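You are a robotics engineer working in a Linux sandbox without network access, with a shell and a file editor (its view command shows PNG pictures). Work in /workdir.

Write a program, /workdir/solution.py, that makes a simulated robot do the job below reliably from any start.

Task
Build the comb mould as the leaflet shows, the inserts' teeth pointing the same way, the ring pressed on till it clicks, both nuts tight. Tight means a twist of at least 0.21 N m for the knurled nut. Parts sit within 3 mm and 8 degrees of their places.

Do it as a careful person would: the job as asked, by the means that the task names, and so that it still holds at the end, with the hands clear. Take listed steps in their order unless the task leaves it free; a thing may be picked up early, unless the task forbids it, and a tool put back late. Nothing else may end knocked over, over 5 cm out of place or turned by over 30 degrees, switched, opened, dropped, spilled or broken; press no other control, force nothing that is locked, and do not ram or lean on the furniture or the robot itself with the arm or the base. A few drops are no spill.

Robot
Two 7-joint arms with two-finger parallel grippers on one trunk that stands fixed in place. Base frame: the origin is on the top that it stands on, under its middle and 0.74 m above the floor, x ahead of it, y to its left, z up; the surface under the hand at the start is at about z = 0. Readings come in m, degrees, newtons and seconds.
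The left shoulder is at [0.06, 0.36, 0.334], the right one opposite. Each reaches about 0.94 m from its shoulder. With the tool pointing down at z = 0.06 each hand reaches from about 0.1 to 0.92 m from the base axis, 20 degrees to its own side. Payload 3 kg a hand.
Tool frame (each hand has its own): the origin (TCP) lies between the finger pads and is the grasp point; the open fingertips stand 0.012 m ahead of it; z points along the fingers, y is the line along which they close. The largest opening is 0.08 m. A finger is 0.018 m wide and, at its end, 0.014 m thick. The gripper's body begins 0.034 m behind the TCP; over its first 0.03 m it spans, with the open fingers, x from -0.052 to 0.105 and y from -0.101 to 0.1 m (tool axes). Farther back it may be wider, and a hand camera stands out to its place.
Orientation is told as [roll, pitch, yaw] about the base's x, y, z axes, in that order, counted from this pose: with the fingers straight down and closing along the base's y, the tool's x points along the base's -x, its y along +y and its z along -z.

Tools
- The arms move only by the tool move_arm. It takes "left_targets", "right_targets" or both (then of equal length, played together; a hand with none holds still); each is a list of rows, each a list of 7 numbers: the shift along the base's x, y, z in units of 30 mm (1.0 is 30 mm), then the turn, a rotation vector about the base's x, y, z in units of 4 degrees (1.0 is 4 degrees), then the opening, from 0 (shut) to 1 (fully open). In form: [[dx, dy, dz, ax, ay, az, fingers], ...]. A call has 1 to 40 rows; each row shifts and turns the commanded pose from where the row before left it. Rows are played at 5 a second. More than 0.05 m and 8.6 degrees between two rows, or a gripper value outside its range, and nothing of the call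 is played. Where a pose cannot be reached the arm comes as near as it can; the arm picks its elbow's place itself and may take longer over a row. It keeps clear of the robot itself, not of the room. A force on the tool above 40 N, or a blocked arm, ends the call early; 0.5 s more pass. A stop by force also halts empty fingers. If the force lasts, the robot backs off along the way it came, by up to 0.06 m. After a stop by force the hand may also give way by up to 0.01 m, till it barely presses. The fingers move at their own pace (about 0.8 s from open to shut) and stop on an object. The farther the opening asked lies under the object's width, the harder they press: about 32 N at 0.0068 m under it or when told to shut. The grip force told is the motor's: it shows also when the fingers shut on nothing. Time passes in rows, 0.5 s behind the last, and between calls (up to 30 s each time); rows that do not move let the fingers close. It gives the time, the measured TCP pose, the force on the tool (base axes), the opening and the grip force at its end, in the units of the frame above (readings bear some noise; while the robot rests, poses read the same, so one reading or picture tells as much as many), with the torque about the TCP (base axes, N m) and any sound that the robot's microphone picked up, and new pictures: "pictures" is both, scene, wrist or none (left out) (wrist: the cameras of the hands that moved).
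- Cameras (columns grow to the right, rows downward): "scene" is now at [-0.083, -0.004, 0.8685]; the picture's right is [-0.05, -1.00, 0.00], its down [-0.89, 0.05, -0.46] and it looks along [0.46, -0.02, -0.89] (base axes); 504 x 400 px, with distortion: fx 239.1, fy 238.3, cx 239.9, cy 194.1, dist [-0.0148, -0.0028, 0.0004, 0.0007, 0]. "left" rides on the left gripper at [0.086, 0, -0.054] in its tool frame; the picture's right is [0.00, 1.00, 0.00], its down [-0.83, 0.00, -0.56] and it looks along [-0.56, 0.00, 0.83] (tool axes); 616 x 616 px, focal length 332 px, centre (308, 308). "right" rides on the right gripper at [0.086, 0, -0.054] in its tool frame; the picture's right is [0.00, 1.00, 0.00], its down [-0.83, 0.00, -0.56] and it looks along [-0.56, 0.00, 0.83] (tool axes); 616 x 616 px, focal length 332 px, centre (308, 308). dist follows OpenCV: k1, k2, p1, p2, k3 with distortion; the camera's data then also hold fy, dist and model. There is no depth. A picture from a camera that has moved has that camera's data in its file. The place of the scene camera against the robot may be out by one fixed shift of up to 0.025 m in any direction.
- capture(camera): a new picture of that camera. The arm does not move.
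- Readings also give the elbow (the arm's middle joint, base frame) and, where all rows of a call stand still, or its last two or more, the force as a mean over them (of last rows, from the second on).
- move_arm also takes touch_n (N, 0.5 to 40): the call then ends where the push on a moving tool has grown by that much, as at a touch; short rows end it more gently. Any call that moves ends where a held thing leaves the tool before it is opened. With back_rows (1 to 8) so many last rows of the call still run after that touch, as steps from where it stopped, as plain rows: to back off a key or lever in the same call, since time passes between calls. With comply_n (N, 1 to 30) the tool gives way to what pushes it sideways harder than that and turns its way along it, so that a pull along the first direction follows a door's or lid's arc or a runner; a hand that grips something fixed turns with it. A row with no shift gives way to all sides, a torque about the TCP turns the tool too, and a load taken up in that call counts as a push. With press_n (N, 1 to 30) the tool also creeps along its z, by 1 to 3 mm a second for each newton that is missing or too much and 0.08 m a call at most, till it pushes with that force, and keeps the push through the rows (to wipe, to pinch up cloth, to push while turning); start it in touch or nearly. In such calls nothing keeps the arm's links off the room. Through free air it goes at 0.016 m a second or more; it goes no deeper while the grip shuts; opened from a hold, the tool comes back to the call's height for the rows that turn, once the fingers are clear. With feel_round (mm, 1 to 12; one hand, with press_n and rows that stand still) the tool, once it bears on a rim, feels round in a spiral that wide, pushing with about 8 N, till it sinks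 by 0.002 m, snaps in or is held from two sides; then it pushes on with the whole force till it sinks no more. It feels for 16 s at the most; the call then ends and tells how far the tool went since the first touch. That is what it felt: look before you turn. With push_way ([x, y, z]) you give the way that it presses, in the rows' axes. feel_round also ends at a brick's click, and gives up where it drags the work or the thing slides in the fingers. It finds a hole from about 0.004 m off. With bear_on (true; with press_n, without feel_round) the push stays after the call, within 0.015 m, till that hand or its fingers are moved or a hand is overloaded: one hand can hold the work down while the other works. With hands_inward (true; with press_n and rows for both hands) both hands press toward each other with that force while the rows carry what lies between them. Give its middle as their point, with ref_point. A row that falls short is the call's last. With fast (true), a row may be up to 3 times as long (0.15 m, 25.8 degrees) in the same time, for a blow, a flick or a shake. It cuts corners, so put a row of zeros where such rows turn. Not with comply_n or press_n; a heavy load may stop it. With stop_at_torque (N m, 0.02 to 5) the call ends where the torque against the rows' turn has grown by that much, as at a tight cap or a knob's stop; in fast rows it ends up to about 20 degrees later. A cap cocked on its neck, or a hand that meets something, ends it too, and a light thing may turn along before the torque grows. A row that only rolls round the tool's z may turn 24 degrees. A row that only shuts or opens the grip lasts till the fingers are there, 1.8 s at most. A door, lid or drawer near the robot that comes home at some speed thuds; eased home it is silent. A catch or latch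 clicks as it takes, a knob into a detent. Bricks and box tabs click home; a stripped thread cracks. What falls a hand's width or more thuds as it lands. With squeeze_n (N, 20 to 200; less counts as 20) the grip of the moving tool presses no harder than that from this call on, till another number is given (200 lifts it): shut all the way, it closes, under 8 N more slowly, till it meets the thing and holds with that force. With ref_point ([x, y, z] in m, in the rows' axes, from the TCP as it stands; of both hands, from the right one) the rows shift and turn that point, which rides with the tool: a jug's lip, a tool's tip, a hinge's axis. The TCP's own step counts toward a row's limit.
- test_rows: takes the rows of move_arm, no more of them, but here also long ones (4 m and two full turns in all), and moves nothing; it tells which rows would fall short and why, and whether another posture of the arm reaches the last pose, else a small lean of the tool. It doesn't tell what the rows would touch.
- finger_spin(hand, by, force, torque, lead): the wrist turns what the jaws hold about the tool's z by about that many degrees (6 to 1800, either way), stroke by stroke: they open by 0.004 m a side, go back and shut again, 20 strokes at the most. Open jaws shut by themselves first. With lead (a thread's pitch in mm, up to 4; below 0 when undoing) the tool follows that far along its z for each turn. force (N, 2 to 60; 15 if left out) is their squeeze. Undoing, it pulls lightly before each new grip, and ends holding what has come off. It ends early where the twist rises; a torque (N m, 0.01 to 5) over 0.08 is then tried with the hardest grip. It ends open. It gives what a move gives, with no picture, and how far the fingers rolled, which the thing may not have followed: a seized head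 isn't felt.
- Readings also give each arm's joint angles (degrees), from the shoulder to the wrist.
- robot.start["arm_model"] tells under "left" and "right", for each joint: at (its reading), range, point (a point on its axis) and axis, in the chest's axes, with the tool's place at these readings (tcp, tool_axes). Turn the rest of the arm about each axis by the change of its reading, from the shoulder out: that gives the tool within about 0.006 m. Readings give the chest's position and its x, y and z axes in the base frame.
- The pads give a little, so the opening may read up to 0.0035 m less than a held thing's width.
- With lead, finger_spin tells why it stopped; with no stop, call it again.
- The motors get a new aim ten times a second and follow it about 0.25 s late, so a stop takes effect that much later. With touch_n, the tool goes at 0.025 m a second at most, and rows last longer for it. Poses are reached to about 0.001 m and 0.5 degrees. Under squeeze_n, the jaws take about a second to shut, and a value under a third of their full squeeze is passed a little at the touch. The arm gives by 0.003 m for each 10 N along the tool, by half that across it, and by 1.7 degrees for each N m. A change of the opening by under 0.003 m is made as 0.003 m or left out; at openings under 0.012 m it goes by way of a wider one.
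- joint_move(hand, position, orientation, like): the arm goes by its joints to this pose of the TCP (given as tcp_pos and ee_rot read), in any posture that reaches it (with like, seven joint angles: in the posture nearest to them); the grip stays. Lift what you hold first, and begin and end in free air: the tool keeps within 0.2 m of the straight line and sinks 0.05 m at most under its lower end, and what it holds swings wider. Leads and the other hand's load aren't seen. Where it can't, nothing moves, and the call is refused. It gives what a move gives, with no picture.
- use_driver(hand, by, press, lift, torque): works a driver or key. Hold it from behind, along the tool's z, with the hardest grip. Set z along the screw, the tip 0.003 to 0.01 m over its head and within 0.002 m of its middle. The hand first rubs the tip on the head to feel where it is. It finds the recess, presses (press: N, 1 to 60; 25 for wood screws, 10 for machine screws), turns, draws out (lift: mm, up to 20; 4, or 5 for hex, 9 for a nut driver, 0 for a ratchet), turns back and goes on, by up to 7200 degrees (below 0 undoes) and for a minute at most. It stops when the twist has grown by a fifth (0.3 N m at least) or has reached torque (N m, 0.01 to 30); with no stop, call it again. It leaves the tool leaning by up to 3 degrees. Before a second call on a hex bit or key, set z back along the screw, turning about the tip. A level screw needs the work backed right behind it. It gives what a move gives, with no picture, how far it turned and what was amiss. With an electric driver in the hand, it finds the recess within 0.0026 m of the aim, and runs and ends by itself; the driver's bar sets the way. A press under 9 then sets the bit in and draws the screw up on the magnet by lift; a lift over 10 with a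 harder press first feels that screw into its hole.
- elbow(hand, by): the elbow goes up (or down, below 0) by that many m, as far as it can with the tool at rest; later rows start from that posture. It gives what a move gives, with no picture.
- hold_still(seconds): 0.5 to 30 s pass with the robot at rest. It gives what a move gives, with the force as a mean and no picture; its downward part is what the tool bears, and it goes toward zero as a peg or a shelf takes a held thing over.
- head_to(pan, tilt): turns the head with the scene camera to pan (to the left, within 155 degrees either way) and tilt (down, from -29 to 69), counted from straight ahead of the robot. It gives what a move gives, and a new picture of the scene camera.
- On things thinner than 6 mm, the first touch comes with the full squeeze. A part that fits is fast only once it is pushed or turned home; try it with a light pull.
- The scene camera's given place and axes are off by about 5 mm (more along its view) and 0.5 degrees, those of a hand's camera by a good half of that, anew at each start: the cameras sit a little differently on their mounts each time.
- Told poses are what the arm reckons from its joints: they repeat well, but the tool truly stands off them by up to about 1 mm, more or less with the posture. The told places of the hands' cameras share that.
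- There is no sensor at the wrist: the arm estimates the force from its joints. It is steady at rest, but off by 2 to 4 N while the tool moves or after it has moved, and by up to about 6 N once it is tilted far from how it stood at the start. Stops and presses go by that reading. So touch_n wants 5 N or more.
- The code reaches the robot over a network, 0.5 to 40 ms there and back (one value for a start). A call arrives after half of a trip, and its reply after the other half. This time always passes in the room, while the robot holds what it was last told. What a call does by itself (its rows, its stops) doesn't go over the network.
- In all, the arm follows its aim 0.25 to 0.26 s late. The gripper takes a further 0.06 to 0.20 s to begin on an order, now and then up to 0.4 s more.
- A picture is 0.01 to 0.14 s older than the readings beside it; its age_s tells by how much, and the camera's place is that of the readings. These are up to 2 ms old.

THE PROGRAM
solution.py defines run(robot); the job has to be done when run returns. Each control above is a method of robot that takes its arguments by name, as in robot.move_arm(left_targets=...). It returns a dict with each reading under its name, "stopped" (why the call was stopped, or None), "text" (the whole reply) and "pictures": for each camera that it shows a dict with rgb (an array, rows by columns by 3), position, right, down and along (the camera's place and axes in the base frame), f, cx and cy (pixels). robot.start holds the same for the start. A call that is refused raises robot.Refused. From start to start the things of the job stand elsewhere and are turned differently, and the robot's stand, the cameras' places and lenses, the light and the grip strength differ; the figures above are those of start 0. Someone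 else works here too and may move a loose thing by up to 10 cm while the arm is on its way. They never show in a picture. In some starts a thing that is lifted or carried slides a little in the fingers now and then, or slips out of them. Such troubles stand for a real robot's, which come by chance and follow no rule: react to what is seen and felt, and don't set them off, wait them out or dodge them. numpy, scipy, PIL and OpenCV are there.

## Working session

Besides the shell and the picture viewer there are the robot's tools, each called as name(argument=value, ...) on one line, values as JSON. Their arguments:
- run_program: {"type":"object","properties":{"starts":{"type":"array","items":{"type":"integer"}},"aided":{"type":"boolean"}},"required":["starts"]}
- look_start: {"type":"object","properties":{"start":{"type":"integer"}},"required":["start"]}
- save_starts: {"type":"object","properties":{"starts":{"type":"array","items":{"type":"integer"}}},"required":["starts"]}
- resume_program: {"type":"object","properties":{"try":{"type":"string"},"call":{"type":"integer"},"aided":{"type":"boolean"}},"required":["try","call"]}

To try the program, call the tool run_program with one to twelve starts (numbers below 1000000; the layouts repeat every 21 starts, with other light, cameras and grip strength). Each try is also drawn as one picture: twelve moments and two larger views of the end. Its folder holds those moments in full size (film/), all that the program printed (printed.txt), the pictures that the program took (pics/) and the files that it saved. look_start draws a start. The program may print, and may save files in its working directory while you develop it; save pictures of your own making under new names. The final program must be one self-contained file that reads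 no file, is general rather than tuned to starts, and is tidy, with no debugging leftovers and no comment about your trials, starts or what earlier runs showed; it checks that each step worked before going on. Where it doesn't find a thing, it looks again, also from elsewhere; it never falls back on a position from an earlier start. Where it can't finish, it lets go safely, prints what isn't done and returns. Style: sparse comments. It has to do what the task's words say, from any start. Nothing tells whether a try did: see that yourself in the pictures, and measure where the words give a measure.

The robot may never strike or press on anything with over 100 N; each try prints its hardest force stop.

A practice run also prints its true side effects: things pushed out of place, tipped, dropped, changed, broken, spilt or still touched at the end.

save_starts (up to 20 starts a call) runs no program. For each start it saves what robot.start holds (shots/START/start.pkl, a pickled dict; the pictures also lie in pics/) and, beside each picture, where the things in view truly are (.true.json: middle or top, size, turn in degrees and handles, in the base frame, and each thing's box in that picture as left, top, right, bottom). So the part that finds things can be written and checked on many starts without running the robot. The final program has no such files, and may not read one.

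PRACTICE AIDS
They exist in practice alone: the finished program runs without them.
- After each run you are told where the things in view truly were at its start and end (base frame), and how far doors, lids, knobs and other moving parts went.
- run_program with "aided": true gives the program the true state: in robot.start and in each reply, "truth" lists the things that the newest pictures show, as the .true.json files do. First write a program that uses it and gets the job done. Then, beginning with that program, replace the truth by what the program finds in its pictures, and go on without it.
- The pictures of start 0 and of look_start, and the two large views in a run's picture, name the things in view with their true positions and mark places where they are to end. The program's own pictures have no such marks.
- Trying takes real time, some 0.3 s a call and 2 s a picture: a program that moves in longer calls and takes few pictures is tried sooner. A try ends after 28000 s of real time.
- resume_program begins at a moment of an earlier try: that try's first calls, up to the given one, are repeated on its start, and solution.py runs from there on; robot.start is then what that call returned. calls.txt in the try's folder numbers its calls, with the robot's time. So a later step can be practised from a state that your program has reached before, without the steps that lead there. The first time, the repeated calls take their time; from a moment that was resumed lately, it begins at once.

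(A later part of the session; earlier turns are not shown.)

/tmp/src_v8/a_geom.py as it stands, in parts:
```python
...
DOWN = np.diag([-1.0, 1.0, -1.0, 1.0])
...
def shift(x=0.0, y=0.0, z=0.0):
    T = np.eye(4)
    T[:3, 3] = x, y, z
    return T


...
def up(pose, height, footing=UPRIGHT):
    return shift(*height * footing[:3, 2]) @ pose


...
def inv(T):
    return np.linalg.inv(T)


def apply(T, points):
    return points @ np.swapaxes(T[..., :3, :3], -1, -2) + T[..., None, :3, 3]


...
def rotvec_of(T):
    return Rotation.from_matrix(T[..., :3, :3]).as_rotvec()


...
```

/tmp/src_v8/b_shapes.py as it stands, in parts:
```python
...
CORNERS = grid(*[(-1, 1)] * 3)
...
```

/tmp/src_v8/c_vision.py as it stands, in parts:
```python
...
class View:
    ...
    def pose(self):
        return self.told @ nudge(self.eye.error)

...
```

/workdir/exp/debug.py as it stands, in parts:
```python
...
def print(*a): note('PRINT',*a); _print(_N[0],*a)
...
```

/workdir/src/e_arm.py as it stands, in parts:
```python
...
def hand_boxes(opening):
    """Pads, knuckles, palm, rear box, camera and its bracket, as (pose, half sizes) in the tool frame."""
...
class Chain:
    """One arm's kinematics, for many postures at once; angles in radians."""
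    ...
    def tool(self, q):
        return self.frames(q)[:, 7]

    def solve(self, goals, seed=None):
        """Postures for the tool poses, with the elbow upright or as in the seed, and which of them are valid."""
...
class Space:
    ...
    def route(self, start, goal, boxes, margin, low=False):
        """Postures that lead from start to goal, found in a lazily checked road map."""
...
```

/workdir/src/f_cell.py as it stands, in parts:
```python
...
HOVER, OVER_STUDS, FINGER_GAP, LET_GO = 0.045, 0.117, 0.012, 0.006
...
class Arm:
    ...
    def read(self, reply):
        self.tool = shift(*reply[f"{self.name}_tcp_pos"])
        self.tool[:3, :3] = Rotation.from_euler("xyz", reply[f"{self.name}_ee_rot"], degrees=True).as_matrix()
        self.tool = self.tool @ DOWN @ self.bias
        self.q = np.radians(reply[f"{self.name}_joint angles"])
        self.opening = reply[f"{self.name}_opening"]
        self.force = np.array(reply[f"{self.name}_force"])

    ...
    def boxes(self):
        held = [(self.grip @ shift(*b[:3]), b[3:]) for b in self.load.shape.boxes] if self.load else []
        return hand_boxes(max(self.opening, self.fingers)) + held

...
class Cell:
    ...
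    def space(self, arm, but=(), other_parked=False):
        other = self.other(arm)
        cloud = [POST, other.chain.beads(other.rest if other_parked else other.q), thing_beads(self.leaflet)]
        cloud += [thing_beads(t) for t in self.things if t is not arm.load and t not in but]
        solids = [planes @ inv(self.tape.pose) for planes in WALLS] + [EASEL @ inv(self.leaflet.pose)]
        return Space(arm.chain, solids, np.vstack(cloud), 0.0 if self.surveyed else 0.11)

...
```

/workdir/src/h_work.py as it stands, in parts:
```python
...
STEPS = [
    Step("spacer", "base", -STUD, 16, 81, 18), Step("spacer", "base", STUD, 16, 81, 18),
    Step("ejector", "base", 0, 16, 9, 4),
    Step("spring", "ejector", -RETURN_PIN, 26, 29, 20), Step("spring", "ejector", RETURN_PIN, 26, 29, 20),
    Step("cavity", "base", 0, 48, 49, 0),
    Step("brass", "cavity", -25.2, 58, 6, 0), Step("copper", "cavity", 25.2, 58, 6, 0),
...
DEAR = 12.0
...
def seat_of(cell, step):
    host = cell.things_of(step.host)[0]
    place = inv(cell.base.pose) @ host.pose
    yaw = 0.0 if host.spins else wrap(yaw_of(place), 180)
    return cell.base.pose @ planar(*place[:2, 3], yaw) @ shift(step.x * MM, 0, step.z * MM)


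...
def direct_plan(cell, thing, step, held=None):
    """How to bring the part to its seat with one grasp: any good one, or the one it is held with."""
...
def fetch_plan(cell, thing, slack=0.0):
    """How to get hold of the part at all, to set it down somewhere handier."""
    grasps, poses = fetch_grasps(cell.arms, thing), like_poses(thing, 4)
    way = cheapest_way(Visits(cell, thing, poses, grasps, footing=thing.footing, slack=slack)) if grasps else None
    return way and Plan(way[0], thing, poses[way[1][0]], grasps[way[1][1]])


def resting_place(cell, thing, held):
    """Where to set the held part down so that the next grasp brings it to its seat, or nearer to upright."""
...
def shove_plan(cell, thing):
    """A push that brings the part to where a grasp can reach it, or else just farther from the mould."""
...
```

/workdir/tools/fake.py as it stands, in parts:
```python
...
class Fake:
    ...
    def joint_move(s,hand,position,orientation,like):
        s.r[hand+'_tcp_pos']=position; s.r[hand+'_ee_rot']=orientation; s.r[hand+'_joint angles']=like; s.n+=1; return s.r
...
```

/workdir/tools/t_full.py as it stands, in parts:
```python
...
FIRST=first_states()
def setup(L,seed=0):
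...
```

```bash
cd /workdir; grep -h "DEVIATES\|stopped J1\|blocked" runs/04[0-9]_start*/notes.txt runs/05[0-9]_start*/notes.txt 2>/dev/null | grep left | cut -c1-260 | tail -40; echo; grep -c "DEVIATES" runs/049_start*/notes.txt; grep -l "blocked" runs/*/printed.txt
```

```text
754 1158s stopped DEVIATES left from [  8.6  -7.4  -1.1 159.   -0.5  28.2  41.5] asked [  25.1   -4.1    0.   154.7    0.    29.4 -181.7] got [  32.8   -4.2   -7.8  154.8   -1.1   29.2 -180.8]
774 1187s stopped DEVIATES left from [ 45.2  19.6   0.7 141.   -0.4  19.3  78.4] asked [  31.6    1.6    0.   145.1    0.    33.3 -175.2] got [  22.7    1.6    8.9  145.1    0.    33.3 -174.8]
223 339s stopped DEVIATES left from [ 30.3  29.2   0.3 107.5   0.   43.3  33.2] asked [  73.6    1.7    0.   158.2    0.    20.1 -168.7] got [  64.2    1.7    9.3  158.4   -1.1   19.8 -167.6]
543 958s stopped DEVIATES left from [  28.6   -2.7    3.4  143.7    0.1   38.9 -147.9] asked [  38.3    3.     0.   136.5    0.    40.5 -201.7] got [  31.2    3.1    7.2  136.4   -0.7   40.7 -201.1]
354 517s stopped DEVIATES left from [  9.1   4.4   1.4 149.7  -0.2  26.  -38.5] asked [ 26.5   2.8  -0.  150.6  -0.   26.6 -63.4] got [ 15.5   2.8  10.8 150.7  -1.2  26.3 -62.6]
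460 683s stopped DEVIATES left from [ 54.7  22.1   2.2 135.1  -2.1  23.  -61.3] asked [ 31.3   1.2   0.5 147.9  -0.4  31.  -65.4] got [ 38.6   1.1  -6.8 148.    0.   30.9 -65.5]
461 685s stopped DEVIATES left from [ 38.6   1.1  -6.8 148.    0.   30.9 -65.5] asked [ 23.4   0.4  -0.  152.4  -0.   27.1 -66.6] got [ 33.9   0.4 -10.5 152.5   0.4  27.  -66.7]
113 178s stopped DEVIATES left from [ 36.4  13.1   1.9 131.4  37.3  48.2  49.5] asked [ 15.6   1.6  -0.4 152.6 -23.8  50.1 -22.2] got [ 24.    1.6  -8.8 152.6 -23.4  50.  -22.6]
207 335s stopped DEVIATES left from [  37.8   -3.3    1.   154.    -0.1   29.5 -191.3] asked [  52.8   -4.3   -0.   155.3   -0.2   29.3 -177.2] got [  44.3   -4.5    8.8  155.3    1.    29.3 -178. ]
220 347s stopped DEVIATES left from [  48.5   -3.3   -2.9  156.8   -0.1   26.5 -154.9] asked [  67.5   -1.3    0.   162.4    0.    18.9 -151.6] got [  58.7   -1.3    8.9  162.2   -0.4   19.2 -151.1]
576 852s stopped DEVIATES left from [  39.5   -6.    -1.4  157.3   -0.5   28.8 -191.7] asked [  52.8   -4.4   -0.   155.4    0.    29.  -177.6] got [  46.1   -4.3    7.   155.3    0.7   29.2 -177.8]
860 1452s stopped DEVIATES left from [  13.2   10.1   -4.   123.2    1.3   46.8 -171.5] asked [   2.6   -1.9   -0.   139.1    0.    42.8 -117.4] got [  11.4   -1.8   -8.8  138.9   -0.3   43.  -117.2]
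866 1460s stopped DEVIATES left from [-18.1 -23.2  -0.8 161.2  -0.6  42.1 -78.5] asked [  35.9    1.8    0.   134.4    0.    43.8 -204.1] got [  24.8    1.8   11.2  134.4   -0.5   43.8 -204. ]
970 1686s stopped DEVIATES left from [  40.4  -11.5    2.1  161.5    0.5   29.9 -158.1] asked [  53.7   -1.4    0.   149.7    0.    31.7 -146.6] got [  44.9   -1.4    8.7  149.7    0.    31.7 -146.4]
985 1702s stopped DEVIATES left from [  25.2    6.3    5.7  153.3   -1.8   20.5 -148.3] asked [  46.     1.6    0.   149.7    0.    28.6 -154.3] got [  31.5    1.7   14.4  149.6   -0.9   28.9 -153.6]
998 1715s stopped DEVIATES left from [  40.8   -6.5    0.6  158.2   -0.1   28.3 -159. ] asked [  53.7    0.2   -0.   149.8   -0.1   30.1 -146.5] got [  46.2    0.2    7.6  149.8   -0.5   30.2 -146.2]
1005 1722s stopped DEVIATES left from [  40.7   -9.7    1.8  161.6    0.4   28.1 -158.3] asked [  53.7   -0.1    0.   150.     0.    30.2 -146.8] got [  45.4   -0.2    8.4  150.    -0.2   30.3 -146.5]
1032 1759s stopped DEVIATES left from [ 37.    2.9   3.2 136.7  -0.5  40.4 -19.6] asked [ 45.5  -4.3  -0.  145.7   0.   38.7 105.5] got [ 37.2  -4.4   8.2 145.6   0.9  38.9 104.9]
1053 1816s stopped DEVIATES left from [  24.4   16.6    6.7  128.4   39.5   54.9 -150.5] asked [  46.     3.1    0.   149.9    0.    26.9 -154.4] got [  36.5    3.     9.4  150.1   -0.9   26.8 -153.6]
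1102 1880s stopped DEVIATES left from [  40.8   -5.3    0.4  158.5    0.8   26.8 -159.7] asked [  53.6    1.2    0.   150.1    0.6   28.6 -147.1] got [  46.3    1.2    7.4  150.2    0.    28.7 -146.6]
1253 2282s stopped DEVIATES left from [  40.2    1.     1.3  148.2   -0.3   30.7 -173.7] asked [  53.2    6.5    0.   140.6    0.    32.9 -162.3] got [  45.9    6.6    7.2  140.5   -2.    33.1 -160.8]
2 12s stopped DEVIATES left from [  5.3 -13.2   3.9 127.9   1.   65.3   8.7] asked [ 31.    2.8  -0.  129.7  -0.   47.5 -29. ] got [ 17.7   2.9  13.4 129.8  -1.   47.4 -28. ]
2 12s stopped DEVIATES left from [  4.6  -8.4   1.7 136.    0.3  52.3   6.1] asked [ 31.4   1.4  -0.  131.5  -0.   47.1 -28.6] got [ 18.2   1.4  13.2 131.6  -0.3  46.8 -28.3]
80 138s stopped DEVIATES left from [ 53.7   0.4   5.7 145.8 -31.4  52.4 -38.5] asked [ 73.1   2.2  -0.1 145.9 -33.4  50.1 -38.3] got [ 59.9   2.2  13.1 145.8 -33.7  50.5 -38. ]
173 305s stopped DEVIATES left from [ 60.3   3.3  -0.5 145.3 -39.8  45.6 -45.4] asked [ -7.4  -1.   -0.  155.6   7.2  53.    6.6] got [ 22.8  -1.2 -30.7 155.6   6.6  53.1   6.9]
176 307s stopped DEVIATES left from [ 22.9  -1.2 -30.6 155.6   6.5  53.1   6.9] asked [ -4.3  -0.3  -0.  165.6  10.7  42.3   5.8] got [ 24.1  -0.3 -28.6 165.5  10.6  42.4   5.6]
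183 316s stopped DEVIATES left from [ 23.8  -0.4 -28.3 165.5  10.5  42.5   5.7] asked [ 51.4  -2.3  -7.1 150.1 -25.8  49.5 -34.7] got [ 35.5   0.  -12.4 155.5 -11.8  49.6 -11.6]
217 361s stopped DEVIATES left from [ 14.    5.7  -0.4 156.4  -3.7  45.9  -2.9] asked [ 49.1  -0.7  -0.2 147.9 -28.5  49.9 -37.6] got [ 31.3  -0.6  17.7 147.8 -28.3  50.  -37.7]
381 570s stopped DEVIATES left from [  29.     6.     1.7  132.4   -0.2   41.7 -148.9] asked [ 57.7  -2.5   0.  153.1  -0.   29.3  10.5] got [ 43.7  -2.6  14.2 153.3   1.   29.1  10. ]
413 606s stopped DEVIATES left from [ 48.3  -6.    3.  160.8   1.4  29.1   3. ] asked [ 58.   -4.2  -0.  154.1   1.5  33.8   9.6] got [ 51.2  -4.2   7.1 154.    2.2  34.    9.3]
549 813s stopped DEVIATES left from [  40.1   -4.     6.4  154.6    0.5   29.4 -154.4] asked [  51.    -4.4    0.   158.8   -0.    25.6 -176.2] got [  43.8   -4.3    7.5  158.7    1.5   25.8 -177. ]
554 819s stopped DEVIATES left from [  43.2   -4.9    8.   158.8    1.8   26.3 -177.7] asked [  51.    -4.8   -0.   158.7    0.2   26.4 -176.5] got [  43.2   -4.9    8.   158.8    1.8   26.3 -177.7]
23 36s stopped DEVIATES left from [ 11.6  14.8  -0.3 113.1  -0.1  52.   71.4] asked [ 31.9   0.3   0.  132.8   0.   46.8  91.9] got [ 23.4   0.3   8.4 132.8  -0.3  46.9  92. ]
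798 1411s stopped DEVIATES left from [ 29.7   5.7   4.5 125.9  -0.5  48.4 -85.4] asked [ 39.3  -4.   -0.  138.    0.   46.   39.3] got [ 31.9  -3.9   7.4 137.9   0.6  46.   38.9]
899 1650s stopped DEVIATES left from [11.7 43.3 -1.4 65.8  1.  71.  70.3] asked [  71.1   -3.2   -0.   134.9    0.    48.3 -168.9] got [  58.2   -3.2   12.9  134.8    1.1   48.2 -169.6]
2 12s stopped DEVIATES left from [ 11.7  -9.    5.2 129.1   0.9  60.   16.4] asked [ 30.9   2.8  -0.  129.7  -0.   47.5 -29.1] got [ 19.8   2.9  11.2 129.8  -1.   47.4 -28.5]
5 15s stopped DEVIATES left from [ 19.8   2.8  11.2 129.8  -0.9  47.4 -28.5] asked [ 42.7   0.2   0.  133.   -0.   46.8  42.7] got [ 26.4   0.2  16.3 132.9  -0.4  46.9  42.9]
1669 3469s stopped DEVIATES left from [ 40.7   0.7   6.9 156.4  -0.4  22.7 107.8] asked [  52.3   -2.8    0.   161.2   -0.    21.6 -127.7] got [  44.    -2.6    8.5  161.     1.3   21.5 -128.6]
1769 3821s stopped DEVIATES left from [ 32.4  -0.4   3.5 143.3  46.8  51.8  49.5] asked [ 44.9   5.    0.4 143.8  55.4  44.   48.1] got [ 36.9   4.9   8.4 144.   54.9  43.5  48.3]
1835 4042s stopped DEVIATES left from [  0.2 -39.9  -0.1 114.9  -0.1 105.2   0.1] asked [ 50.4   4.   -0.  157.   -0.   19.  110.4] got [ 42.9   4.    7.2 157.2  -1.8  18.6 111.6]

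runs/049_start168/notes.txt:2
runs/049_start169/notes.txt:6
runs/049_start172/notes.txt:3
runs/049_start173/notes.txt:4
runs/049_start175/notes.txt:1
runs/049_start176/notes.txt:2
runs/049_start180/notes.txt:5
runs/049_start181/notes.txt:5
runs/049_start182/notes.txt:3
runs/049_start183/notes.txt:15
runs/049_start186/notes.txt:2
runs/049_start188/notes.txt:2
runs/030_start56/printed.txt
runs/030_start59/printed.txt
runs/036_start101/printed.txt
runs/036_start80/printed.txt
runs/055_start206/printed.txt
```

```bash
cd /workdir/tools; cat > t_fence.py <<'EOF'
from t_full import *
def show(L,seed):
    c=setup(L,seed); A=c.arms[0]
    print('L',L,seed,'limits',np.degrees([A.chain.low[0],A.chain.high[0]]),np.degrees([c.arms[1].chain.low[0],c.arms[1].chain.high[0]]))
    for step in STEPS:
        T=[t for t in c.things if t.kind==step.kind and not t.seated]; seat=seat_of(c,step)
        for _ in range(5):
            p=min(filter(None,(direct_plan(c,t,step) for t in T)),key=lambda p:p.cost,default=None); f=None
            if p is None or p.cost>DEAR and not p.thing.staged:
                f=min(filter(None,(fetch_plan(c,t) for t in T)),key=lambda p:p.cost,default=None)
            if p and not f:
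                th=p.thing
                if p.grasp.arm is A: print('  direct left',step.kind,p.cost)
                break
            if not f:
                th=T[0]; push=shove_plan(c,th); print('  shove',push.grasp.arm.name); th.pose=shift(*push.way)@th.pose; continue
            a=f.grasp.arm; f.thing.pose=f.pose
            place=resting_place(c,f.thing,f.grasp._replace(side=0))
            if a is A:
                q0=a.chain.solve(up(f.pose@f.grasp.tool,HOVER)[None])[0][0]; q1=a.chain.solve((up(place,HOVER)@f.grasp.tool)[None])[0][0]
                print('  fetch left',step.kind,f.pose[:2,3],'->',place[:2,3],np.degrees(q0).round(),np.degrees(q1).round())
            f.thing.pose=place; f.thing.staged=True
        th.pose=seat; th.seated=True
for s in sys.argv[1:]: show(*map(int,s.split(':')))
EOF
OMP_NUM_THREADS=1 python t_fence.py 17:0 17:1 17:5 14:0 14:1 14:5
python - <<'EOF'
import sys; sys.path.insert(0,'/workdir/tools')
from t_full import *
for L in range(21):
    c=setup(L,0); print(L,[np.degrees([a.chain.low[0],a.chain.high[0]]).round() for a in c.arms])
EOF
```

```text
L 17 0 limits [-160.    18.6] [-160.  160.]
  fetch left bush [0.84 0.06] -> [0.55 0.14] [  18.   64.    3.   71.  -16.   10. -166.] [ 15.  40.   6. 101.   8.  73.  16.]
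  fetch left top [0.69 0.18] -> [ 0.51 -0.1 ] [ 16.  40.  -0. 102.  -0.  38.  80.] [  11.   48.   38.  102.  -41.   45. -169.]
L 17 1 limits [-160.    18.6] [-160.  160.]
  fetch left bush [0.84 0.05] -> [0.55 0.14] [  18.   65.    3.   67.  -38.   17. -133.] [ 15.  40.   6. 101.   8.  73.  16.]
  fetch left top [0.69 0.18] -> [ 0.51 -0.1 ] [  16.   41.   -0.  102.   -0.   38. -100.] [ 11.  48.  38. 102. -41.  45. -80.]
L 17 5 limits [-160.     17.46] [-160.  160.]
  fetch left bush [0.84 0.05] -> [0.55 0.14] [  16.   64.    5.   70.  -30.   12. -149.] [ 14.  40.   8. 101.   8.  72.  17.]
  fetch left top [0.69 0.18] -> [ 0.51 -0.1 ] [ 16.  40.  -0. 102.  -0.  38.  81.] [   9.   49.   40.  102.  -43.   46. -168.]
L 14 0 limits [-160.     19.17] [-160.  160.]
  direct left ring 8.401749481385933
L 14 1 limits [-160.     19.17] [-160.  160.]
  direct left ring 8.39457683873455
L 14 5 limits [-160.     18.03] [-160.  160.]
  direct left ring 8.818565628518446
0 [array([-160.,  160.]), array([-160.,  160.])]
1 [array([-160.,  160.]), array([-160.,  160.])]
2 [array([-160.,  160.]), array([-160.,  160.])]
3 [array([-160.,  160.]), array([-160.,  160.])]
4 [array([-160.,  160.]), array([-160.,  160.])]
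5 [array([-160.,  160.]), array([-160.,  160.])]
6 [array([-160.,  160.]), array([-160.,  160.])]
7 [array([-160.,  160.]), array([-160.,  160.])]
8 [array([-160.,  160.]), array([-160.,  160.])]
9 [array([-160.,  160.]), array([-160.,  160.])]
10 [array([-160.,  160.]), array([-160.,  160.])]
11 [array([-160.,  160.]), array([-160.,  160.])]
12 [array([-160.,  160.]), array([-160.,  160.])]
13 [array([-160.,  160.]), array([-160.,  160.])]
14 [array([-160.,   19.]), array([-160.,  160.])]
15 [array([-160.,  160.]), array([-160.,  160.])]
16 [array([-160.,  160.]), array([-160.,  160.])]
17 [array([-160.,   19.]), array([-160.,  160.])]
18 [array([-160.,  160.]), array([-160.,  160.])]
19 [array([-160.,  160.]), array([-160.,  160.])]
20 [array([-160.,  160.]), array([-160.,  160.])]
```

```bash
cd /workdir; cp solution.py /tmp/final_055.py; cat > solution.py <<'EOF'
def run(robot):
    print(robot.start.get("text"))
EOF
```

```text
(no output)
```

resume_program(try="055_start206", call=493)

```text
start 206: the program ran to its end; ended at 674 s after 0 calls; force stops 0; side effects: cm bush0 is still touched; pressed on window far with the arm or base; picture: runs/056_start206/film.png
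truly, at the start (base frame, m): mould base middle [0.317, -0.024, 0.049], turned -87.0 degrees; ejector plate middle [0.106, -0.204, 0.024], turned 82.0 degrees; spacer block middle [0.191, 0.031, 0.016], turned 41.0 degrees; return spring middle [0.633, -0.078, 0.011], turned 55.0 degrees; spacer block middle [0.117, -0.06, 0.016], turned -118.0 degrees; return spring middle [0.519, 0.144, 0.011], turned 180.0 degrees; cavity plate middle [0.203, 0.137, 0.008], turned 12.0 degrees; brass comb insert middle [0.214, -0.256, 0.007], turned 139.0 degrees; copper comb insert middle [0.416, 0.073, 0.007], turned -98.0 degrees; guide bush middle [0.843, 0.054, 0.007], turned 97.0 degrees; guide bush middle [0.458, -0.102, 0.007], turned -92.0 degrees; top plate middle [0.691, 0.177, 0.01], turned 64.0 degrees; sprue bush middle [0.438, 0.183, 0.012], turned 104.0 degrees; locating ring middle [0.515, 0.05, 0.006], turned 32.0 degrees; knurled nut middle [0.763, 0.029, 0.008], turned 111.0 degrees; knurled nut middle [0.64, -0.143, 0.008], turned 113.0 degrees
truly, at the end (base frame, m): mould base middle [0.316, -0.025, 0.049], turned -87.0 degrees; ejector plate middle [0.316, -0.024, 0.04], turned 93.0 degrees; spacer block middle [0.32, -0.09, 0.032], turned 93.0 degrees; return spring middle [0.314, 0.014, 0.037], turned 75.0 degrees; spacer block middle [0.312, 0.041, 0.032], turned -87.0 degrees; return spring middle [0.319, -0.062, 0.037], turned -158.0 degrees; cavity plate middle [0.316, -0.024, 0.056], turned 93.0 degrees; brass comb insert middle [0.314, 0.001, 0.065], turned -86.0 degrees; copper comb insert middle [0.318, -0.049, 0.065], turned -87.0 degrees; guide bush middle [0.313, 0.042, 0.071], turned 48.0 degrees; top plate middle [0.691, 0.177,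 0.01], turned 64.0 degrees; sprue bush middle [0.438, 0.183, 0.012], turned 104.0 degrees; locating ring middle [0.515, 0.05, 0.006], turned 32.0 degrees; knurled nut middle [0.763, 0.029, 0.008], turned 111.0 degrees; knurled nut middle [0.64, -0.143, 0.008], turned 113.0 degrees; bush stand middle [0.695, 0.035, 0.007], turned 0.0 degrees
time_s: 673.6
left_tcp_pos: [0.8196, 0.0823, 0.0555]
left_ee_rot: [-2.4, 30.7, -161.5]
left_force: [-1.3, -2.0, -1.8]
left_ft_torque: [0.27, -0.47, 0.16]
left_opening: 0.0149
left_gripper_force: 31.0
left_joint angles: [27.7, 61.6, -8.4, 70.5, -30.7, 30.6, -111.5]
left_elbow: [0.3461, 0.223, 0.4129]
right_tcp_pos: [0.3579, -0.3605, 0.6006]
right_ee_rot: [0.1, 0.0, 0.2]
right_force: [-0.2, 1.5, 0.7]
right_ft_torque: [-0.05, 0.07, -0.02]
right_opening: 0.0219
right_gripper_force: 0.0
right_joint angles: [0.2, -40.0, -0.2, 115.1, 0.0, 104.9, -0.1]
right_elbow: [-0.08, -0.3609, 0.6291]
the left upper arm leant on something, up to 80 N
chest position: [0.0001, -0.0003, 0.334]
chest axes: [[1.0, 0.0, 0.0003], [0.0, 1.0, 0.0002], [-0.0003, -0.0002, 1.0]]
head pan, tilt: [0.4, 60.6]
hardest press of base, trunk or arm so far: 75 N
stops so far: 1
stopped (left hand): the arm was blocked (upper arm on something outside); the commanded pose is now the measured one
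```

resume_program(try="055_start206", call=492)

```text
start 206: the program ran to its end; ended at 670 s after 0 calls; force stops 0; side effects: cm bush0 is still touched; picture: runs/057_start206/film.png
truly, at the start (base frame, m): mould base middle [0.317, -0.024, 0.049], turned -87.0 degrees; ejector plate middle [0.106, -0.204, 0.024], turned 82.0 degrees; spacer block middle [0.191, 0.031, 0.016], turned 41.0 degrees; return spring middle [0.633, -0.078, 0.011], turned 55.0 degrees; spacer block middle [0.117, -0.06, 0.016], turned -118.0 degrees; return spring middle [0.519, 0.144, 0.011], turned 180.0 degrees; cavity plate middle [0.203, 0.137, 0.008], turned 12.0 degrees; brass comb insert middle [0.214, -0.256, 0.007], turned 139.0 degrees; copper comb insert middle [0.416, 0.073, 0.007], turned -98.0 degrees; guide bush middle [0.843, 0.054, 0.007], turned 97.0 degrees; guide bush middle [0.458, -0.102, 0.007], turned -92.0 degrees; top plate middle [0.691, 0.177, 0.01], turned 64.0 degrees; sprue bush middle [0.438, 0.183, 0.012], turned 104.0 degrees; locating ring middle [0.515, 0.05, 0.006], turned 32.0 degrees; knurled nut middle [0.763, 0.029, 0.008], turned 111.0 degrees; knurled nut middle [0.64, -0.143, 0.008], turned 113.0 degrees
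truly, at the end (base frame, m): mould base middle [0.316, -0.025, 0.049], turned -87.0 degrees; ejector plate middle [0.316, -0.024, 0.04], turned 93.0 degrees; spacer block middle [0.32, -0.09, 0.032], turned 93.0 degrees; return spring middle [0.314, 0.014, 0.037], turned 75.0 degrees; spacer block middle [0.312, 0.041, 0.032], turned -87.0 degrees; return spring middle [0.319, -0.062, 0.037], turned -158.0 degrees; cavity plate middle [0.316, -0.024, 0.056], turned 93.0 degrees; brass comb insert middle [0.314, 0.001, 0.065], turned -86.0 degrees; copper comb insert middle [0.318, -0.049, 0.065], turned -87.0 degrees; guide bush middle [0.313, 0.042, 0.071], turned 48.0 degrees; top plate middle [0.691, 0.177, 0.01], turned 64.0 degrees; sprue bush middle [0.438, 0.183, 0.012], turned 104.0 degrees; locating ring middle [0.515, 0.05, 0.006], turned 32.0 degrees; knurled nut middle [0.763, 0.029, 0.008], turned 111.0 degrees; knurled nut middle [0.64, -0.143, 0.008], turned 113.0 degrees; bush stand middle [0.695, 0.035, 0.007], turned 0.0 degrees
time_s: 670.2
left_tcp_pos: [0.843, 0.0541, 0.0627]
left_ee_rot: [-0.1, 35.1, 168.7]
left_force: [0.9, -0.7, -4.5]
left_ft_torque: [-0.09, -0.47, 0.07]
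left_opening: 0.0149
left_gripper_force: 31.0
left_joint angles: [17.6, 64.8, 3.4, 68.6, -31.2, 13.6, -144.9]
left_elbow: [0.3641, 0.258, 0.3939]
right_tcp_pos: [0.3581, -0.3604, 0.6006]
right_ee_rot: [0.1, 0.0, 0.1]
right_force: [-0.1, 1.6, 0.9]
right_ft_torque: [-0.04, 0.1, -0.06]
right_opening: 0.0219
right_gripper_force: 0.0
right_joint angles: [0.2, -40.0, -0.2, 115.1, 0.0, 104.9, -0.1]
right_elbow: [-0.08, -0.3609, 0.6291]
left joints allow a turn about the tool's z of: [70.0, -320.0]
chest position: [0.0002, -0.0002, 0.334]
chest axes: [[1.0, 0.0, 0.0], [0.0, 1.0, 0.0], [0.0, 0.0, 1.0]]
head pan, tilt: [0.4, 60.6]
```

```bash
cd /workdir/tools; cat > t_route.py <<'EOF'
from t_full import *
for seed in (0,1,2,5):
    c=setup(17,seed); A=c.arms[0]; B=c.arms[1]; B.q=B.rest
    for step in STEPS[:9]:
        T=[t for t in c.things if t.kind==step.kind and not t.seated]; th=min(T,key=lambda t:t.pose[0,3]); th.pose=seat_of(c,step); th.seated=True
    th=[t for t in c.things if t.kind=='bush' and not t.seated][0]
    A.q=np.radians([17.6, 64.8, 3.4, 68.6, -31.2, 13.6, -144.9]); A.tool=A.chain.tool(A.q)[0]
    f=fetch_plan(c,th); print(np.degrees(np.arcsin((f.pose@f.grasp.tool)[2,0])), A.tool[:3,3], (f.pose@f.grasp.tool)[:3,3])
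    A.load,A.grasp,A.grip=th,f.grasp,inv(f.grasp.tool); A.opening=.015; A.fingers=0; th.pose=A.tool@A.grip
    place=resting_place(c,th,A.grasp); q=A.chain.solve((up(place,HOVER)@inv(A.grip))[None])[0][0]
    way=c.space(A).route(A.q,q,A.boxes(),.015,True)
    p=A.q
    for w in way:
        print('  ',np.degrees(w).round(1),A.chain.tool(w)[0][:3,3], 'z along', A.chain.tool(np.linspace(p,w,7))[:,2,3]); p=w
EOF
OMP_NUM_THREADS=1 python t_route.py
```

```text
34.99680423564148 [0.84 0.05 0.06] [0.84 0.06 0.02]
   [ 15.7  42.7   5.6  93.7  -1.2  60.3 -24.1] [0.64 0.13 0.07] z along [0.06 0.06 0.05 0.05 0.05 0.06 0.07]
   [ 15.   39.8   6.5 101.    8.2  72.6  16.4] [0.55 0.14 0.06] z along [0.07 0.07 0.06 0.06 0.06 0.06 0.06]
34.9898404036545 [0.84 0.05 0.06] [0.84 0.05 0.02]
   [ 15.7  42.8   5.6  93.5  -1.2  60.4 -24. ] [0.64 0.13 0.07] z along [0.06 0.06 0.05 0.05 0.05 0.06 0.07]
   [ 15.   39.9   6.5 100.7   8.2  72.7  16.4] [0.55 0.14 0.06] z along [0.07 0.06 0.06 0.06 0.06 0.06 0.06]
25.003604763779894 [0.84 0.05 0.06] [0.84 0.05 0.02]
   [ 17.4  26.8   0.9 129.3 -90.3   8.  -73.3] [0.55 0.14 0.06] z along [0.06 0.06 0.06 0.06 0.06 0.06 0.06]
34.99734562865046 [0.84 0.05 0.06] [0.84 0.05 0.02]
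   [ 15.   42.7   6.5  93.8  -1.6  60.2 -23.7] [0.64 0.13 0.07] z along [0.06 0.06 0.05 0.05 0.05 0.06 0.07]
   [ 14.   39.8   7.6 101.    7.5  72.5  16.9] [0.55 0.14 0.06] z along [0.07 0.07 0.06 0.06 0.06 0.06 0.06]
```

```bash
cd /workdir; cat > /tmp/probe_head.py <<'EOF'

import pickle,base64
def note(*a): pass
def checkpoint(*a): pass
def mk(robot):
    M=pickle.loads(base64.b64decode(MODEL))
    chest=shift(*robot.start["chest position"]); chest[:3,:3]=np.transpose(robot.start["chest axes"])
    return Chain(M['left'],chest)
def jm(robot,ch,qd):
    q=np.radians(qd); pose=ch.tool(q)[0]
    ang=Rotation.from_matrix((pose@DOWN)[:3,:3]).as_euler("xyz",degrees=True)
    r=robot.joint_move(hand='left',position=pose[:3,3].tolist(),orientation=ang.tolist(),like=list(map(float,qd)))
    print('asked',np.round(qd,1),'got',r['left_joint angles'],r['time_s'],r['stopped'])
    return r
EOF
cat > tools/probe.py <<'EOF'
import sys,glob,pickle,base64
from t_full import FIRST
src=''.join(open(f).read() for f in sorted(glob.glob('/workdir/src/*.py')))
src+='\nMODEL=%r\n'%base64.b64encode(pickle.dumps(FIRST[17][0]['model']))+open('/tmp/probe_head.py').read()+open(sys.argv[1]).read()
open('/workdir/solution.py','w').write(src)
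EOF
cat > /tmp/p1.py <<'EOF'
def run(robot):
    ch=mk(robot); print(robot.start['time_s'])
    r=jm(robot,ch,np.array([15.7,42.7,5.6,93.7,-1.2,60.3,-24.1])); print(r['text'])
EOF
cd tools; python probe.py /tmp/p1.py
```

```text
(no output)
```

resume_program(try="055_start206", call=492)

```text
start 206: the program ran to its end; ended at 672 s after 1 calls; force stops 0; side effects: cm bush0 is still touched; pressed on window far with the arm or base; picture: runs/058_start206/film.png
truly, at the start (base frame, m): mould base middle [0.317, -0.024, 0.049], turned -87.0 degrees; ejector plate middle [0.106, -0.204, 0.024], turned 82.0 degrees; spacer block middle [0.191, 0.031, 0.016], turned 41.0 degrees; return spring middle [0.633, -0.078, 0.011], turned 55.0 degrees; spacer block middle [0.117, -0.06, 0.016], turned -118.0 degrees; return spring middle [0.519, 0.144, 0.011], turned 180.0 degrees; cavity plate middle [0.203, 0.137, 0.008], turned 12.0 degrees; brass comb insert middle [0.214, -0.256, 0.007], turned 139.0 degrees; copper comb insert middle [0.416, 0.073, 0.007], turned -98.0 degrees; guide bush middle [0.843, 0.054, 0.007], turned 97.0 degrees; guide bush middle [0.458, -0.102, 0.007], turned -92.0 degrees; top plate middle [0.691, 0.177, 0.01], turned 64.0 degrees; sprue bush middle [0.438, 0.183, 0.012], turned 104.0 degrees; locating ring middle [0.515, 0.05, 0.006], turned 32.0 degrees; knurled nut middle [0.763, 0.029, 0.008], turned 111.0 degrees; knurled nut middle [0.64, -0.143, 0.008], turned 113.0 degrees
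truly, at the end (base frame, m): mould base middle [0.316, -0.025, 0.049], turned -87.0 degrees; ejector plate middle [0.316, -0.024, 0.04], turned 93.0 degrees; spacer block middle [0.32, -0.09, 0.032], turned 93.0 degrees; spacer block middle [0.312, 0.041, 0.032], turned -87.0 degrees; cavity plate middle [0.316, -0.024, 0.056], turned 93.0 degrees; brass comb insert middle [0.314, 0.001, 0.065], turned -86.0 degrees; copper comb insert middle [0.318, -0.049, 0.065], turned -87.0 degrees; guide bush middle [0.819, 0.082, 0.045], turned 128.0 degrees; guide bush middle [0.313, 0.042, 0.071], turned 48.0 degrees; top plate middle [0.691, 0.177, 0.01], turned 64.0 degrees; sprue bush middle [0.438, 0.183, 0.012], turned 104.0 degrees; locating ring middle [0.515, 0.05, 0.006], turned 32.0 degrees; knurled nut middle [0.763, 0.029, 0.008], turned 111.0 degrees; knurled nut middle [0.64, -0.143, 0.008], turned 113.0 degrees; bush stand middle [0.695, 0.035, 0.007], turned 0.0 degrees
670.2
asked [ 15.7  42.7   5.6  93.7  -1.2  60.3 -24.1] got [27.8, 61.7, -8.5, 70.4, -30.7, 30.4, -111.8] 672.1 stopped (left hand): the arm was blocked; the commanded pose is now the measured one
time_s: 672.1
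left_tcp_pos: [0.8203, 0.0819, 0.0556]
left_ee_rot: [-2.4, 30.8, -161.8]
left_force: [-0.8, 0.1, -1.6]
left_ft_torque: [-0.03, -0.53, -0.17]
left_opening: 0.0149
left_gripper_force: 30.8
left_joint angles: [27.8, 61.7, -8.5, 70.4, -30.7, 30.4, -111.8]
left_elbow: [0.3461, 0.223, 0.4121]
right_tcp_pos: [0.3578, -0.3605, 0.6007]
right_ee_rot: [0.1, 0.0, 0.1]
right_force: [0.0, 1.7, 0.8]
right_ft_torque: [-0.07, 0.08, -0.03]
right_opening: 0.0219
right_gripper_force: 0.1
right_joint angles: [0.2, -40.0, -0.2, 115.1, 0.0, 104.9, -0.1]
right_elbow: [-0.08, -0.3609, 0.6291]
the left upper arm leant on something, up to 36 N
chest position: [0.0001, -0.0002, 0.334]
chest axes: [[1.0, 0.0001, 0.0003], [-0.0001, 1.0, 0.0], [-0.0003, 0.0, 1.0]]
head pan, tilt: [0.4, 60.6]
hardest press of base, trunk or arm so far: 35 N
stops so far: 1
stopped (left hand): the arm was blocked; the commanded pose is now the measured one
```

```bash
cd /workdir/tools; cat > /tmp/t.py <<'EOF'
import sys; sys.path.insert(0,'/workdir/tools')
from t_full import *
from scipy.optimize import least_squares
c=setup(17,0); ch=c.arms[0].chain
a=np.radians([17.6, 64.8, 3.4, 68.6, -31.2, 13.6, -144.9]); g=np.radians([15.7,42.7,5.6,93.7,-1.2,60.3,-24.1]); b=np.radians([27.8, 61.7, -8.5, 70.4, -30.7, 30.4, -111.8])
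G=ch.tool(g)[0]; print(np.degrees(ch.low),np.degrees(ch.high))
q=g.copy()
for j1 in range(-20,100,10):
    def r(x):
        T=ch.tool(np.r_[np.radians(j1),x])[0]; return np.r_[T[:3,3]-G[:3,3],.3*rotvec_of(T@inv(G))]
    s=least_squares(r,q[1:] if j1>20 else g[1:]); q=np.r_[np.radians(j1),s.x]
    print(np.degrees(q).round(), '%.4f'%np.abs(s.fun).max(), 'f',((b-a)/(q-a)).round(2))
P=ch.tool(np.linspace(a,g,9)); print(P[:,:3,3].round(3))
lo=[min(apply(T@l,CORNERS*h)[:,2].min() for l,h in hand_boxes(.015)) for T in P]; print(np.round(lo,3)*1e3)
print(ch.tool(b)[0][:3,3]*1e3)
# cartesian interpolation
A=ch.tool(a)[0]; B=ch.tool(b)[0]
print('rot total',np.degrees(rotvec_of(G@inv(A))),'so far',np.degrees(rotvec_of(B@inv(A))),'shift',(G-A)[:3,3]*1e3,(B-A)[:3,3]*1e3)
EOF
python /tmp/t.py
```

```text
[-160.  -95. -160.   33. -160.  -29. -205.] [ 18.6  95.  160.  170.  160.  175.  115. ]
[-20.  59.  51.  91. -42.  71.  -2.] 0.0000 f [-0.27  0.5  -0.25  0.08 -0.05  0.29  0.23]
[-10.  50.  37.  93. -28.  65.  -9.] 0.0000 f [-0.37  0.21 -0.35  0.08  0.14  0.33  0.24]
[  0.  46.  24.  93. -16.  62. -15.] 0.0000 f [-0.58  0.16 -0.57  0.07  0.03  0.35  0.25]
[ 10.  43.  12.  94.  -7.  61. -21.] 0.0000 f [-1.34  0.14 -1.34  0.07  0.02  0.36  0.27]
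[ 20.  43.   1.  94.   3.  60. -26.] 0.0000 f [4.25 0.14 4.19 0.07 0.01 0.36 0.28]
[ 30.  43. -11.  93.  12.  61. -32.] 0.0000 f [0.82 0.14 0.82 0.07 0.01 0.35 0.29]
[ 40.  45. -23.  93.  22.  63. -38.] 0.0000 f [0.46 0.16 0.45 0.07 0.01 0.34 0.31]
[ 50.  50. -36.  92.  33.  67. -43.] 0.0000 f [0.31 0.21 0.3  0.08 0.01 0.32 0.33]
[ 60.  58. -50.  91.  46.  73. -50.] 0.0000 f [0.24 0.44 0.22 0.08 0.01 0.28 0.35]
[ 70.  75. -70.  89.  67.  87. -57.] 0.0000 f [ 0.19 -0.31  0.16  0.09  0.01  0.23  0.38]
[ 80.  98. -90.  96.  90. 103. -62.] 0.0215 f [ 0.16 -0.09  0.13  0.07  0.    0.19  0.4 ]
[ 90. 101. -90. 107.  94. 100. -63.] 0.0569 f [ 0.14 -0.09  0.13  0.05  0.    0.19  0.41]
[[0.84 0.05 0.06]
 [0.83 0.07 0.06]
 [0.81 0.08 0.06]
 [0.79 0.1  0.05]
 [0.77 0.11 0.05]
 [0.74 0.12 0.05]
 [0.71 0.12 0.06]
 [0.68 0.13 0.06]
 [0.64 0.13 0.07]]
[48. 41. 37. 35. 36. 38. 42. 44. 50.]
[820.33  81.65  55.13]
rot total [-19.25  24.14 146.36] so far [ 1.81  4.39 30.68] shift [-199.96   80.16    4.97] [-22.71  27.77  -7.43]
```

```bash
cd /workdir/tools; cat > /tmp/p1.py <<'EOF'
def run(robot):
    ch=mk(robot); print(robot.start['time_s'])
    a=np.array(robot.start['left_joint angles']); g=np.array([15.7,42.7,5.6,93.7,-1.2,60.3,-24.1])
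    def go(p,q,n):
        print('--',n)
        for x in np.linspace(p,q,n+1)[1:]:
            if jm(robot,ch,x)['stopped']: raise SystemExit
    try:
        go(a,g,6); go(g,a,6); go(a,g,3); go(g,a,3)
        d=np.array([0,-10,0,0,0,0,0])
        go(a,a+d,1); go(a+d,g+d,1); go(g+d,a+d,1); go(a+d,a,1); go(a,g,2); go(g,a,1)
    except SystemExit: pass
EOF
python probe.py /tmp/p1.py
```

```text
(no output)
```

resume_program(try="055_start206", call=492)

```text
start 206: the program ran to its end; ended at 698 s after 20 calls; force stops 0; side effects: cm bush0 is still touched; pressed on window far with the arm or base; picture: runs/059_start206/film.png
truly, at the start (base frame, m): mould base middle [0.317, -0.024, 0.049], turned -87.0 degrees; ejector plate middle [0.106, -0.204, 0.024], turned 82.0 degrees; spacer block middle [0.191, 0.031, 0.016], turned 41.0 degrees; return spring middle [0.633, -0.078, 0.011], turned 55.0 degrees; spacer block middle [0.117, -0.06, 0.016], turned -118.0 degrees; return spring middle [0.519, 0.144, 0.011], turned 180.0 degrees; cavity plate middle [0.203, 0.137, 0.008], turned 12.0 degrees; brass comb insert middle [0.214, -0.256, 0.007], turned 139.0 degrees; copper comb insert middle [0.416, 0.073, 0.007], turned -98.0 degrees; guide bush middle [0.843, 0.054, 0.007], turned 97.0 degrees; guide bush middle [0.458, -0.102, 0.007], turned -92.0 degrees; top plate middle [0.691, 0.177, 0.01], turned 64.0 degrees; sprue bush middle [0.438, 0.183, 0.012], turned 104.0 degrees; locating ring middle [0.515, 0.05, 0.006], turned 32.0 degrees; knurled nut middle [0.763, 0.029, 0.008], turned 111.0 degrees; knurled nut middle [0.64, -0.143, 0.008], turned 113.0 degrees
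truly, at the end (base frame, m): mould base middle [0.316, -0.025, 0.049], turned -87.0 degrees; ejector plate middle [0.316, -0.024, 0.04], turned 93.0 degrees; spacer block middle [0.32, -0.09, 0.032], turned 93.0 degrees; spacer block middle [0.312, 0.041, 0.032], turned -87.0 degrees; cavity plate middle [0.316, -0.024, 0.056], turned 93.0 degrees; brass comb insert middle [0.314, 0.001, 0.065], turned -86.0 degrees; copper comb insert middle [0.318, -0.049, 0.065], turned -87.0 degrees; guide bush middle [0.841, 0.081, 0.185], turned 139.0 degrees; guide bush middle [0.313, 0.042, 0.071], turned 48.0 degrees; top plate middle [0.691, 0.177, 0.01], turned 64.0 degrees; sprue bush middle [0.438, 0.183, 0.012], turned 104.0 degrees; locating ring middle [0.515, 0.05, 0.006], turned 32.0 degrees; knurled nut middle [0.763, 0.029, 0.008], turned 111.0 degrees; knurled nut middle [0.64, -0.143, 0.008], turned 113.0 degrees; bush stand middle [0.695, 0.035, 0.007], turned 0.0 degrees
670.2
-- 6
asked [  17.3   61.1    3.8   72.8  -26.2   21.4 -124.8] got [16.8, 61.2, 4.6, 72.4, -27.1, 22.0, -124.5] 671.5 None
asked [  17.    57.4    4.1   77.   -21.2   29.2 -104.6] got [17.9, 57.5, 2.9, 76.9, -19.0, 29.1, -105.8] 672.6 None
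asked [ 16.6  53.8   4.5  81.2 -16.2  36.9 -84.5] got [16.7, 53.8, 4.4, 80.9, -16.1, 37.2, -84.7] 673.8 None
asked [ 16.3  50.1   4.9  85.3 -11.2  44.7 -64.4] got [15.7, 50.0, 5.6, 85.5, -11.9, 44.7, -63.9] 675.0 None
asked [ 16.   46.4   5.2  89.5  -6.2  52.5 -44.2] got [15.4, 46.5, 5.9, 89.3, -6.6, 52.8, -43.9] 676.2 None
asked [ 15.7  42.7   5.6  93.7  -1.2  60.3 -24.1] got [17.2, 42.7, 3.9, 93.5, -0.1, 60.4, -24.9] 677.4 None
-- 6
asked [ 16.   46.4   5.2  89.5  -6.2  52.5 -44.2] got [15.4, 46.5, 6.0, 89.5, -7.1, 52.4, -43.6] 678.5 None
asked [ 16.3  50.1   4.9  85.3 -11.2  44.7 -64.4] got [15.7, 50.3, 5.8, 84.9, -12.2, 45.1, -63.6] 679.7 None
asked [ 16.6  53.8   4.5  81.2 -16.2  37.  -84.5] got [16.4, 53.9, 4.9, 80.9, -17.0, 37.1, -83.9] 680.9 None
asked [  17.    57.4    4.1   77.   -21.2   29.2 -104.6] got [16.5, 57.4, 4.7, 76.9, -22.2, 29.2, -104.3] 682.1 None
asked [  17.3   61.1    3.8   72.8  -26.2   21.4 -124.8] got [16.7, 61.4, 4.6, 72.4, -27.9, 21.5, -123.6] 683.2 None
asked [  17.6   64.8    3.4   68.6  -31.2   13.6 -144.9] got [18.1, 64.8, 2.8, 68.7, -30.4, 13.4, -145.1] 684.5 None
-- 3
asked [  17.    57.4    4.1   77.   -21.2   29.2 -104.6] got [16.8, 57.4, 4.3, 77.0, -21.6, 29.0, -104.3] 686.1 None
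asked [ 16.3  50.1   4.9  85.3 -11.2  44.7 -64.4] got [16.1, 50.2, 5.2, 85.1, -11.7, 44.9, -63.9] 687.9 None
asked [ 15.7  42.7   5.6  93.7  -1.2  60.3 -24.1] got [16.6, 42.8, 4.6, 93.4, -0.5, 60.6, -24.7] 689.6 None
-- 3
asked [ 16.3  50.1   4.9  85.3 -11.2  44.7 -64.4] got [15.2, 50.2, 6.4, 85.2, -13.1, 44.8, -63.2] 691.2 None
asked [  17.    57.4    4.1   77.   -21.2   29.2 -104.6] got [16.4, 57.7, 4.9, 76.5, -22.3, 29.8, -103.8] 692.9 None
asked [  17.6   64.8    3.4   68.6  -31.2   13.6 -144.9] got [18.1, 64.9, 2.7, 68.4, -30.4, 13.6, -145.1] 694.5 None
-- 1
asked [  17.6   54.8    3.4   68.6  -31.2   13.6 -144.9] got [17.3, 55.0, 4.0, 68.1, -31.9, 14.1, -144.4] 695.5 None
-- 1
asked [ 15.7  32.7   5.6  93.7  -1.2  60.3 -24.1] got [27.7, 53.2, -6.8, 64.3, -30.1, 46.8, -107.3] 697.5 stopped (left hand): the arm was blocked (upper arm on something outside); the commanded pose is now the measured one
```

```bash
cd /workdir/tools; cat > /tmp/p1.py <<'EOF'
def run(robot):
    ch=mk(robot); print(robot.start['time_s'])
    a=np.array(robot.start['left_joint angles']); g=np.array([15.7,42.7,5.6,93.7,-1.2,60.3,-24.1])
    def J(q):
        r=jm(robot,ch,q); print('    ',[l for l in r['text'].split('\n') if 'leant' in l or 'hardest' in l]); return r
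    def go(p,q,n):
        print('--',n)
        for x in np.linspace(p,q,n+1)[1:]:
            if J(x)['stopped']: return False
        return True
    go(a,g,3); go(g,a,3); go(a,g,2); go(g,a,3)
    go(a,g,1)
    for _ in range(3):
        if not J(a)['stopped']: break
    J(a)
EOF
python probe.py /tmp/p1.py
```

```text
(no output)
```

resume_program(try="055_start206", call=492)

```text
start 206: the program ran to its end; ended at 695 s after 14 calls; force stops 0; side effects: cm bush0 is still touched; picture: runs/060_start206/film.png
truly, at the start (base frame, m): mould base middle [0.317, -0.024, 0.049], turned -87.0 degrees; ejector plate middle [0.106, -0.204, 0.024], turned 82.0 degrees; spacer block middle [0.191, 0.031, 0.016], turned 41.0 degrees; return spring middle [0.633, -0.078, 0.011], turned 55.0 degrees; spacer block middle [0.117, -0.06, 0.016], turned -118.0 degrees; return spring middle [0.519, 0.144, 0.011], turned 180.0 degrees; cavity plate middle [0.203, 0.137, 0.008], turned 12.0 degrees; brass comb insert middle [0.214, -0.256, 0.007], turned 139.0 degrees; copper comb insert middle [0.416, 0.073, 0.007], turned -98.0 degrees; guide bush middle [0.843, 0.054, 0.007], turned 97.0 degrees; guide bush middle [0.458, -0.102, 0.007], turned -92.0 degrees; top plate middle [0.691, 0.177, 0.01], turned 64.0 degrees; sprue bush middle [0.438, 0.183, 0.012], turned 104.0 degrees; locating ring middle [0.515, 0.05, 0.006], turned 32.0 degrees; knurled nut middle [0.763, 0.029, 0.008], turned 111.0 degrees; knurled nut middle [0.64, -0.143, 0.008], turned 113.0 degrees
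truly, at the end (base frame, m): mould base middle [0.316, -0.025, 0.049], turned -87.0 degrees; ejector plate middle [0.316, -0.024, 0.04], turned 93.0 degrees; spacer block middle [0.32, -0.09, 0.032], turned 93.0 degrees; spacer block middle [0.312, 0.041, 0.032], turned -87.0 degrees; cavity plate middle [0.316, -0.024, 0.056], turned 93.0 degrees; brass comb insert middle [0.314, 0.001, 0.065], turned -86.0 degrees; copper comb insert middle [0.318, -0.049, 0.065], turned -87.0 degrees; guide bush middle [0.842, 0.053, 0.05], turned 96.0 degrees; guide bush middle [0.313, 0.042, 0.071], turned 48.0 degrees; top plate middle [0.691, 0.177, 0.01], turned 64.0 degrees; sprue bush middle [0.438, 0.183, 0.012], turned 104.0 degrees; locating ring middle [0.515, 0.05, 0.006], turned 32.0 degrees; knurled nut middle [0.763, 0.029, 0.008], turned 111.0 degrees; knurled nut middle [0.64, -0.143, 0.008], turned 113.0 degrees; bush stand middle [0.695, 0.035, 0.007], turned 0.0 degrees
670.2
-- 3
asked [  17.    57.4    4.1   77.   -21.2   29.2 -104.6] got [17.0, 57.6, 4.2, 76.7, -21.6, 29.7, -104.3] 671.9 None
     []
asked [ 16.3  50.1   4.9  85.3 -11.2  44.7 -64.4] got [16.0, 50.1, 5.3, 85.3, -11.8, 44.7, -63.8] 673.6 None
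     []
asked [ 15.7  42.7   5.6  93.7  -1.2  60.3 -24.1] got [16.3, 42.8, 5.0, 93.5, -0.8, 60.5, -24.2] 675.2 None
     []
-- 3
asked [ 16.3  50.1   4.9  85.3 -11.2  44.7 -64.4] got [16.0, 50.2, 5.4, 85.2, -12.1, 44.8, -63.6] 676.9 None
     []
asked [  17.    57.4    4.1   77.   -21.2   29.2 -104.6] got [16.0, 57.6, 5.4, 76.7, -23.0, 29.7, -103.8] 678.5 None
     []
asked [  17.6   64.8    3.4   68.6  -31.2   13.6 -144.9] got [18.1, 64.9, 2.8, 68.4, -30.3, 13.6, -145.1] 680.2 None
     []
-- 2
asked [ 16.6  53.8   4.5  81.2 -16.2  36.9 -84.5] got [16.2, 53.8, 5.2, 81.0, -16.9, 37.1, -83.9] 682.4 None
     []
asked [ 15.7  42.7   5.6  93.7  -1.2  60.3 -24.1] got [16.5, 42.7, 4.7, 93.5, -0.7, 60.5, -24.3] 684.5 None
     []
-- 3
asked [ 16.3  50.1   4.9  85.3 -11.2  44.7 -64.4] got [15.8, 50.3, 5.6, 84.9, -12.2, 45.2, -63.9] 686.1 None
     []
asked [  17.    57.4    4.1   77.   -21.2   29.2 -104.6] got [16.4, 57.7, 5.0, 76.6, -22.9, 29.6, -103.5] 687.9 None
     []
asked [  17.6   64.8    3.4   68.6  -31.2   13.6 -144.9] got [18.1, 64.7, 2.7, 68.8, -30.4, 13.3, -145.0] 689.6 None
     []
-- 1
asked [ 15.7  42.7   5.6  93.7  -1.2  60.3 -24.1] got [27.6, 61.5, -8.4, 71.1, -31.0, 29.1, -112.0] 692.4 stopped (left hand): the arm was blocked (upper arm on something outside); the commanded pose is now the measured one
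     ['the left upper arm leant on something, up to 106 N', 'hardest press of base, trunk or arm so far: 103 N']
asked [  17.6   64.8    3.4   68.6  -31.2   13.6 -144.9] got [17.3, 65.0, 3.8, 68.3, -32.0, 13.9, -144.3] 693.9 None
     ['the left upper arm leant on something, up to 40 N', 'hardest press of base, trunk or arm so far: 103 N']
asked [  17.6   64.8    3.4   68.6  -31.2   13.6 -144.9] got [17.3, 65.0, 3.8, 68.3, -32.0, 13.9, -144.3] 694.6 None
     ['hardest press of base, trunk or arm so far: 103 N']
```

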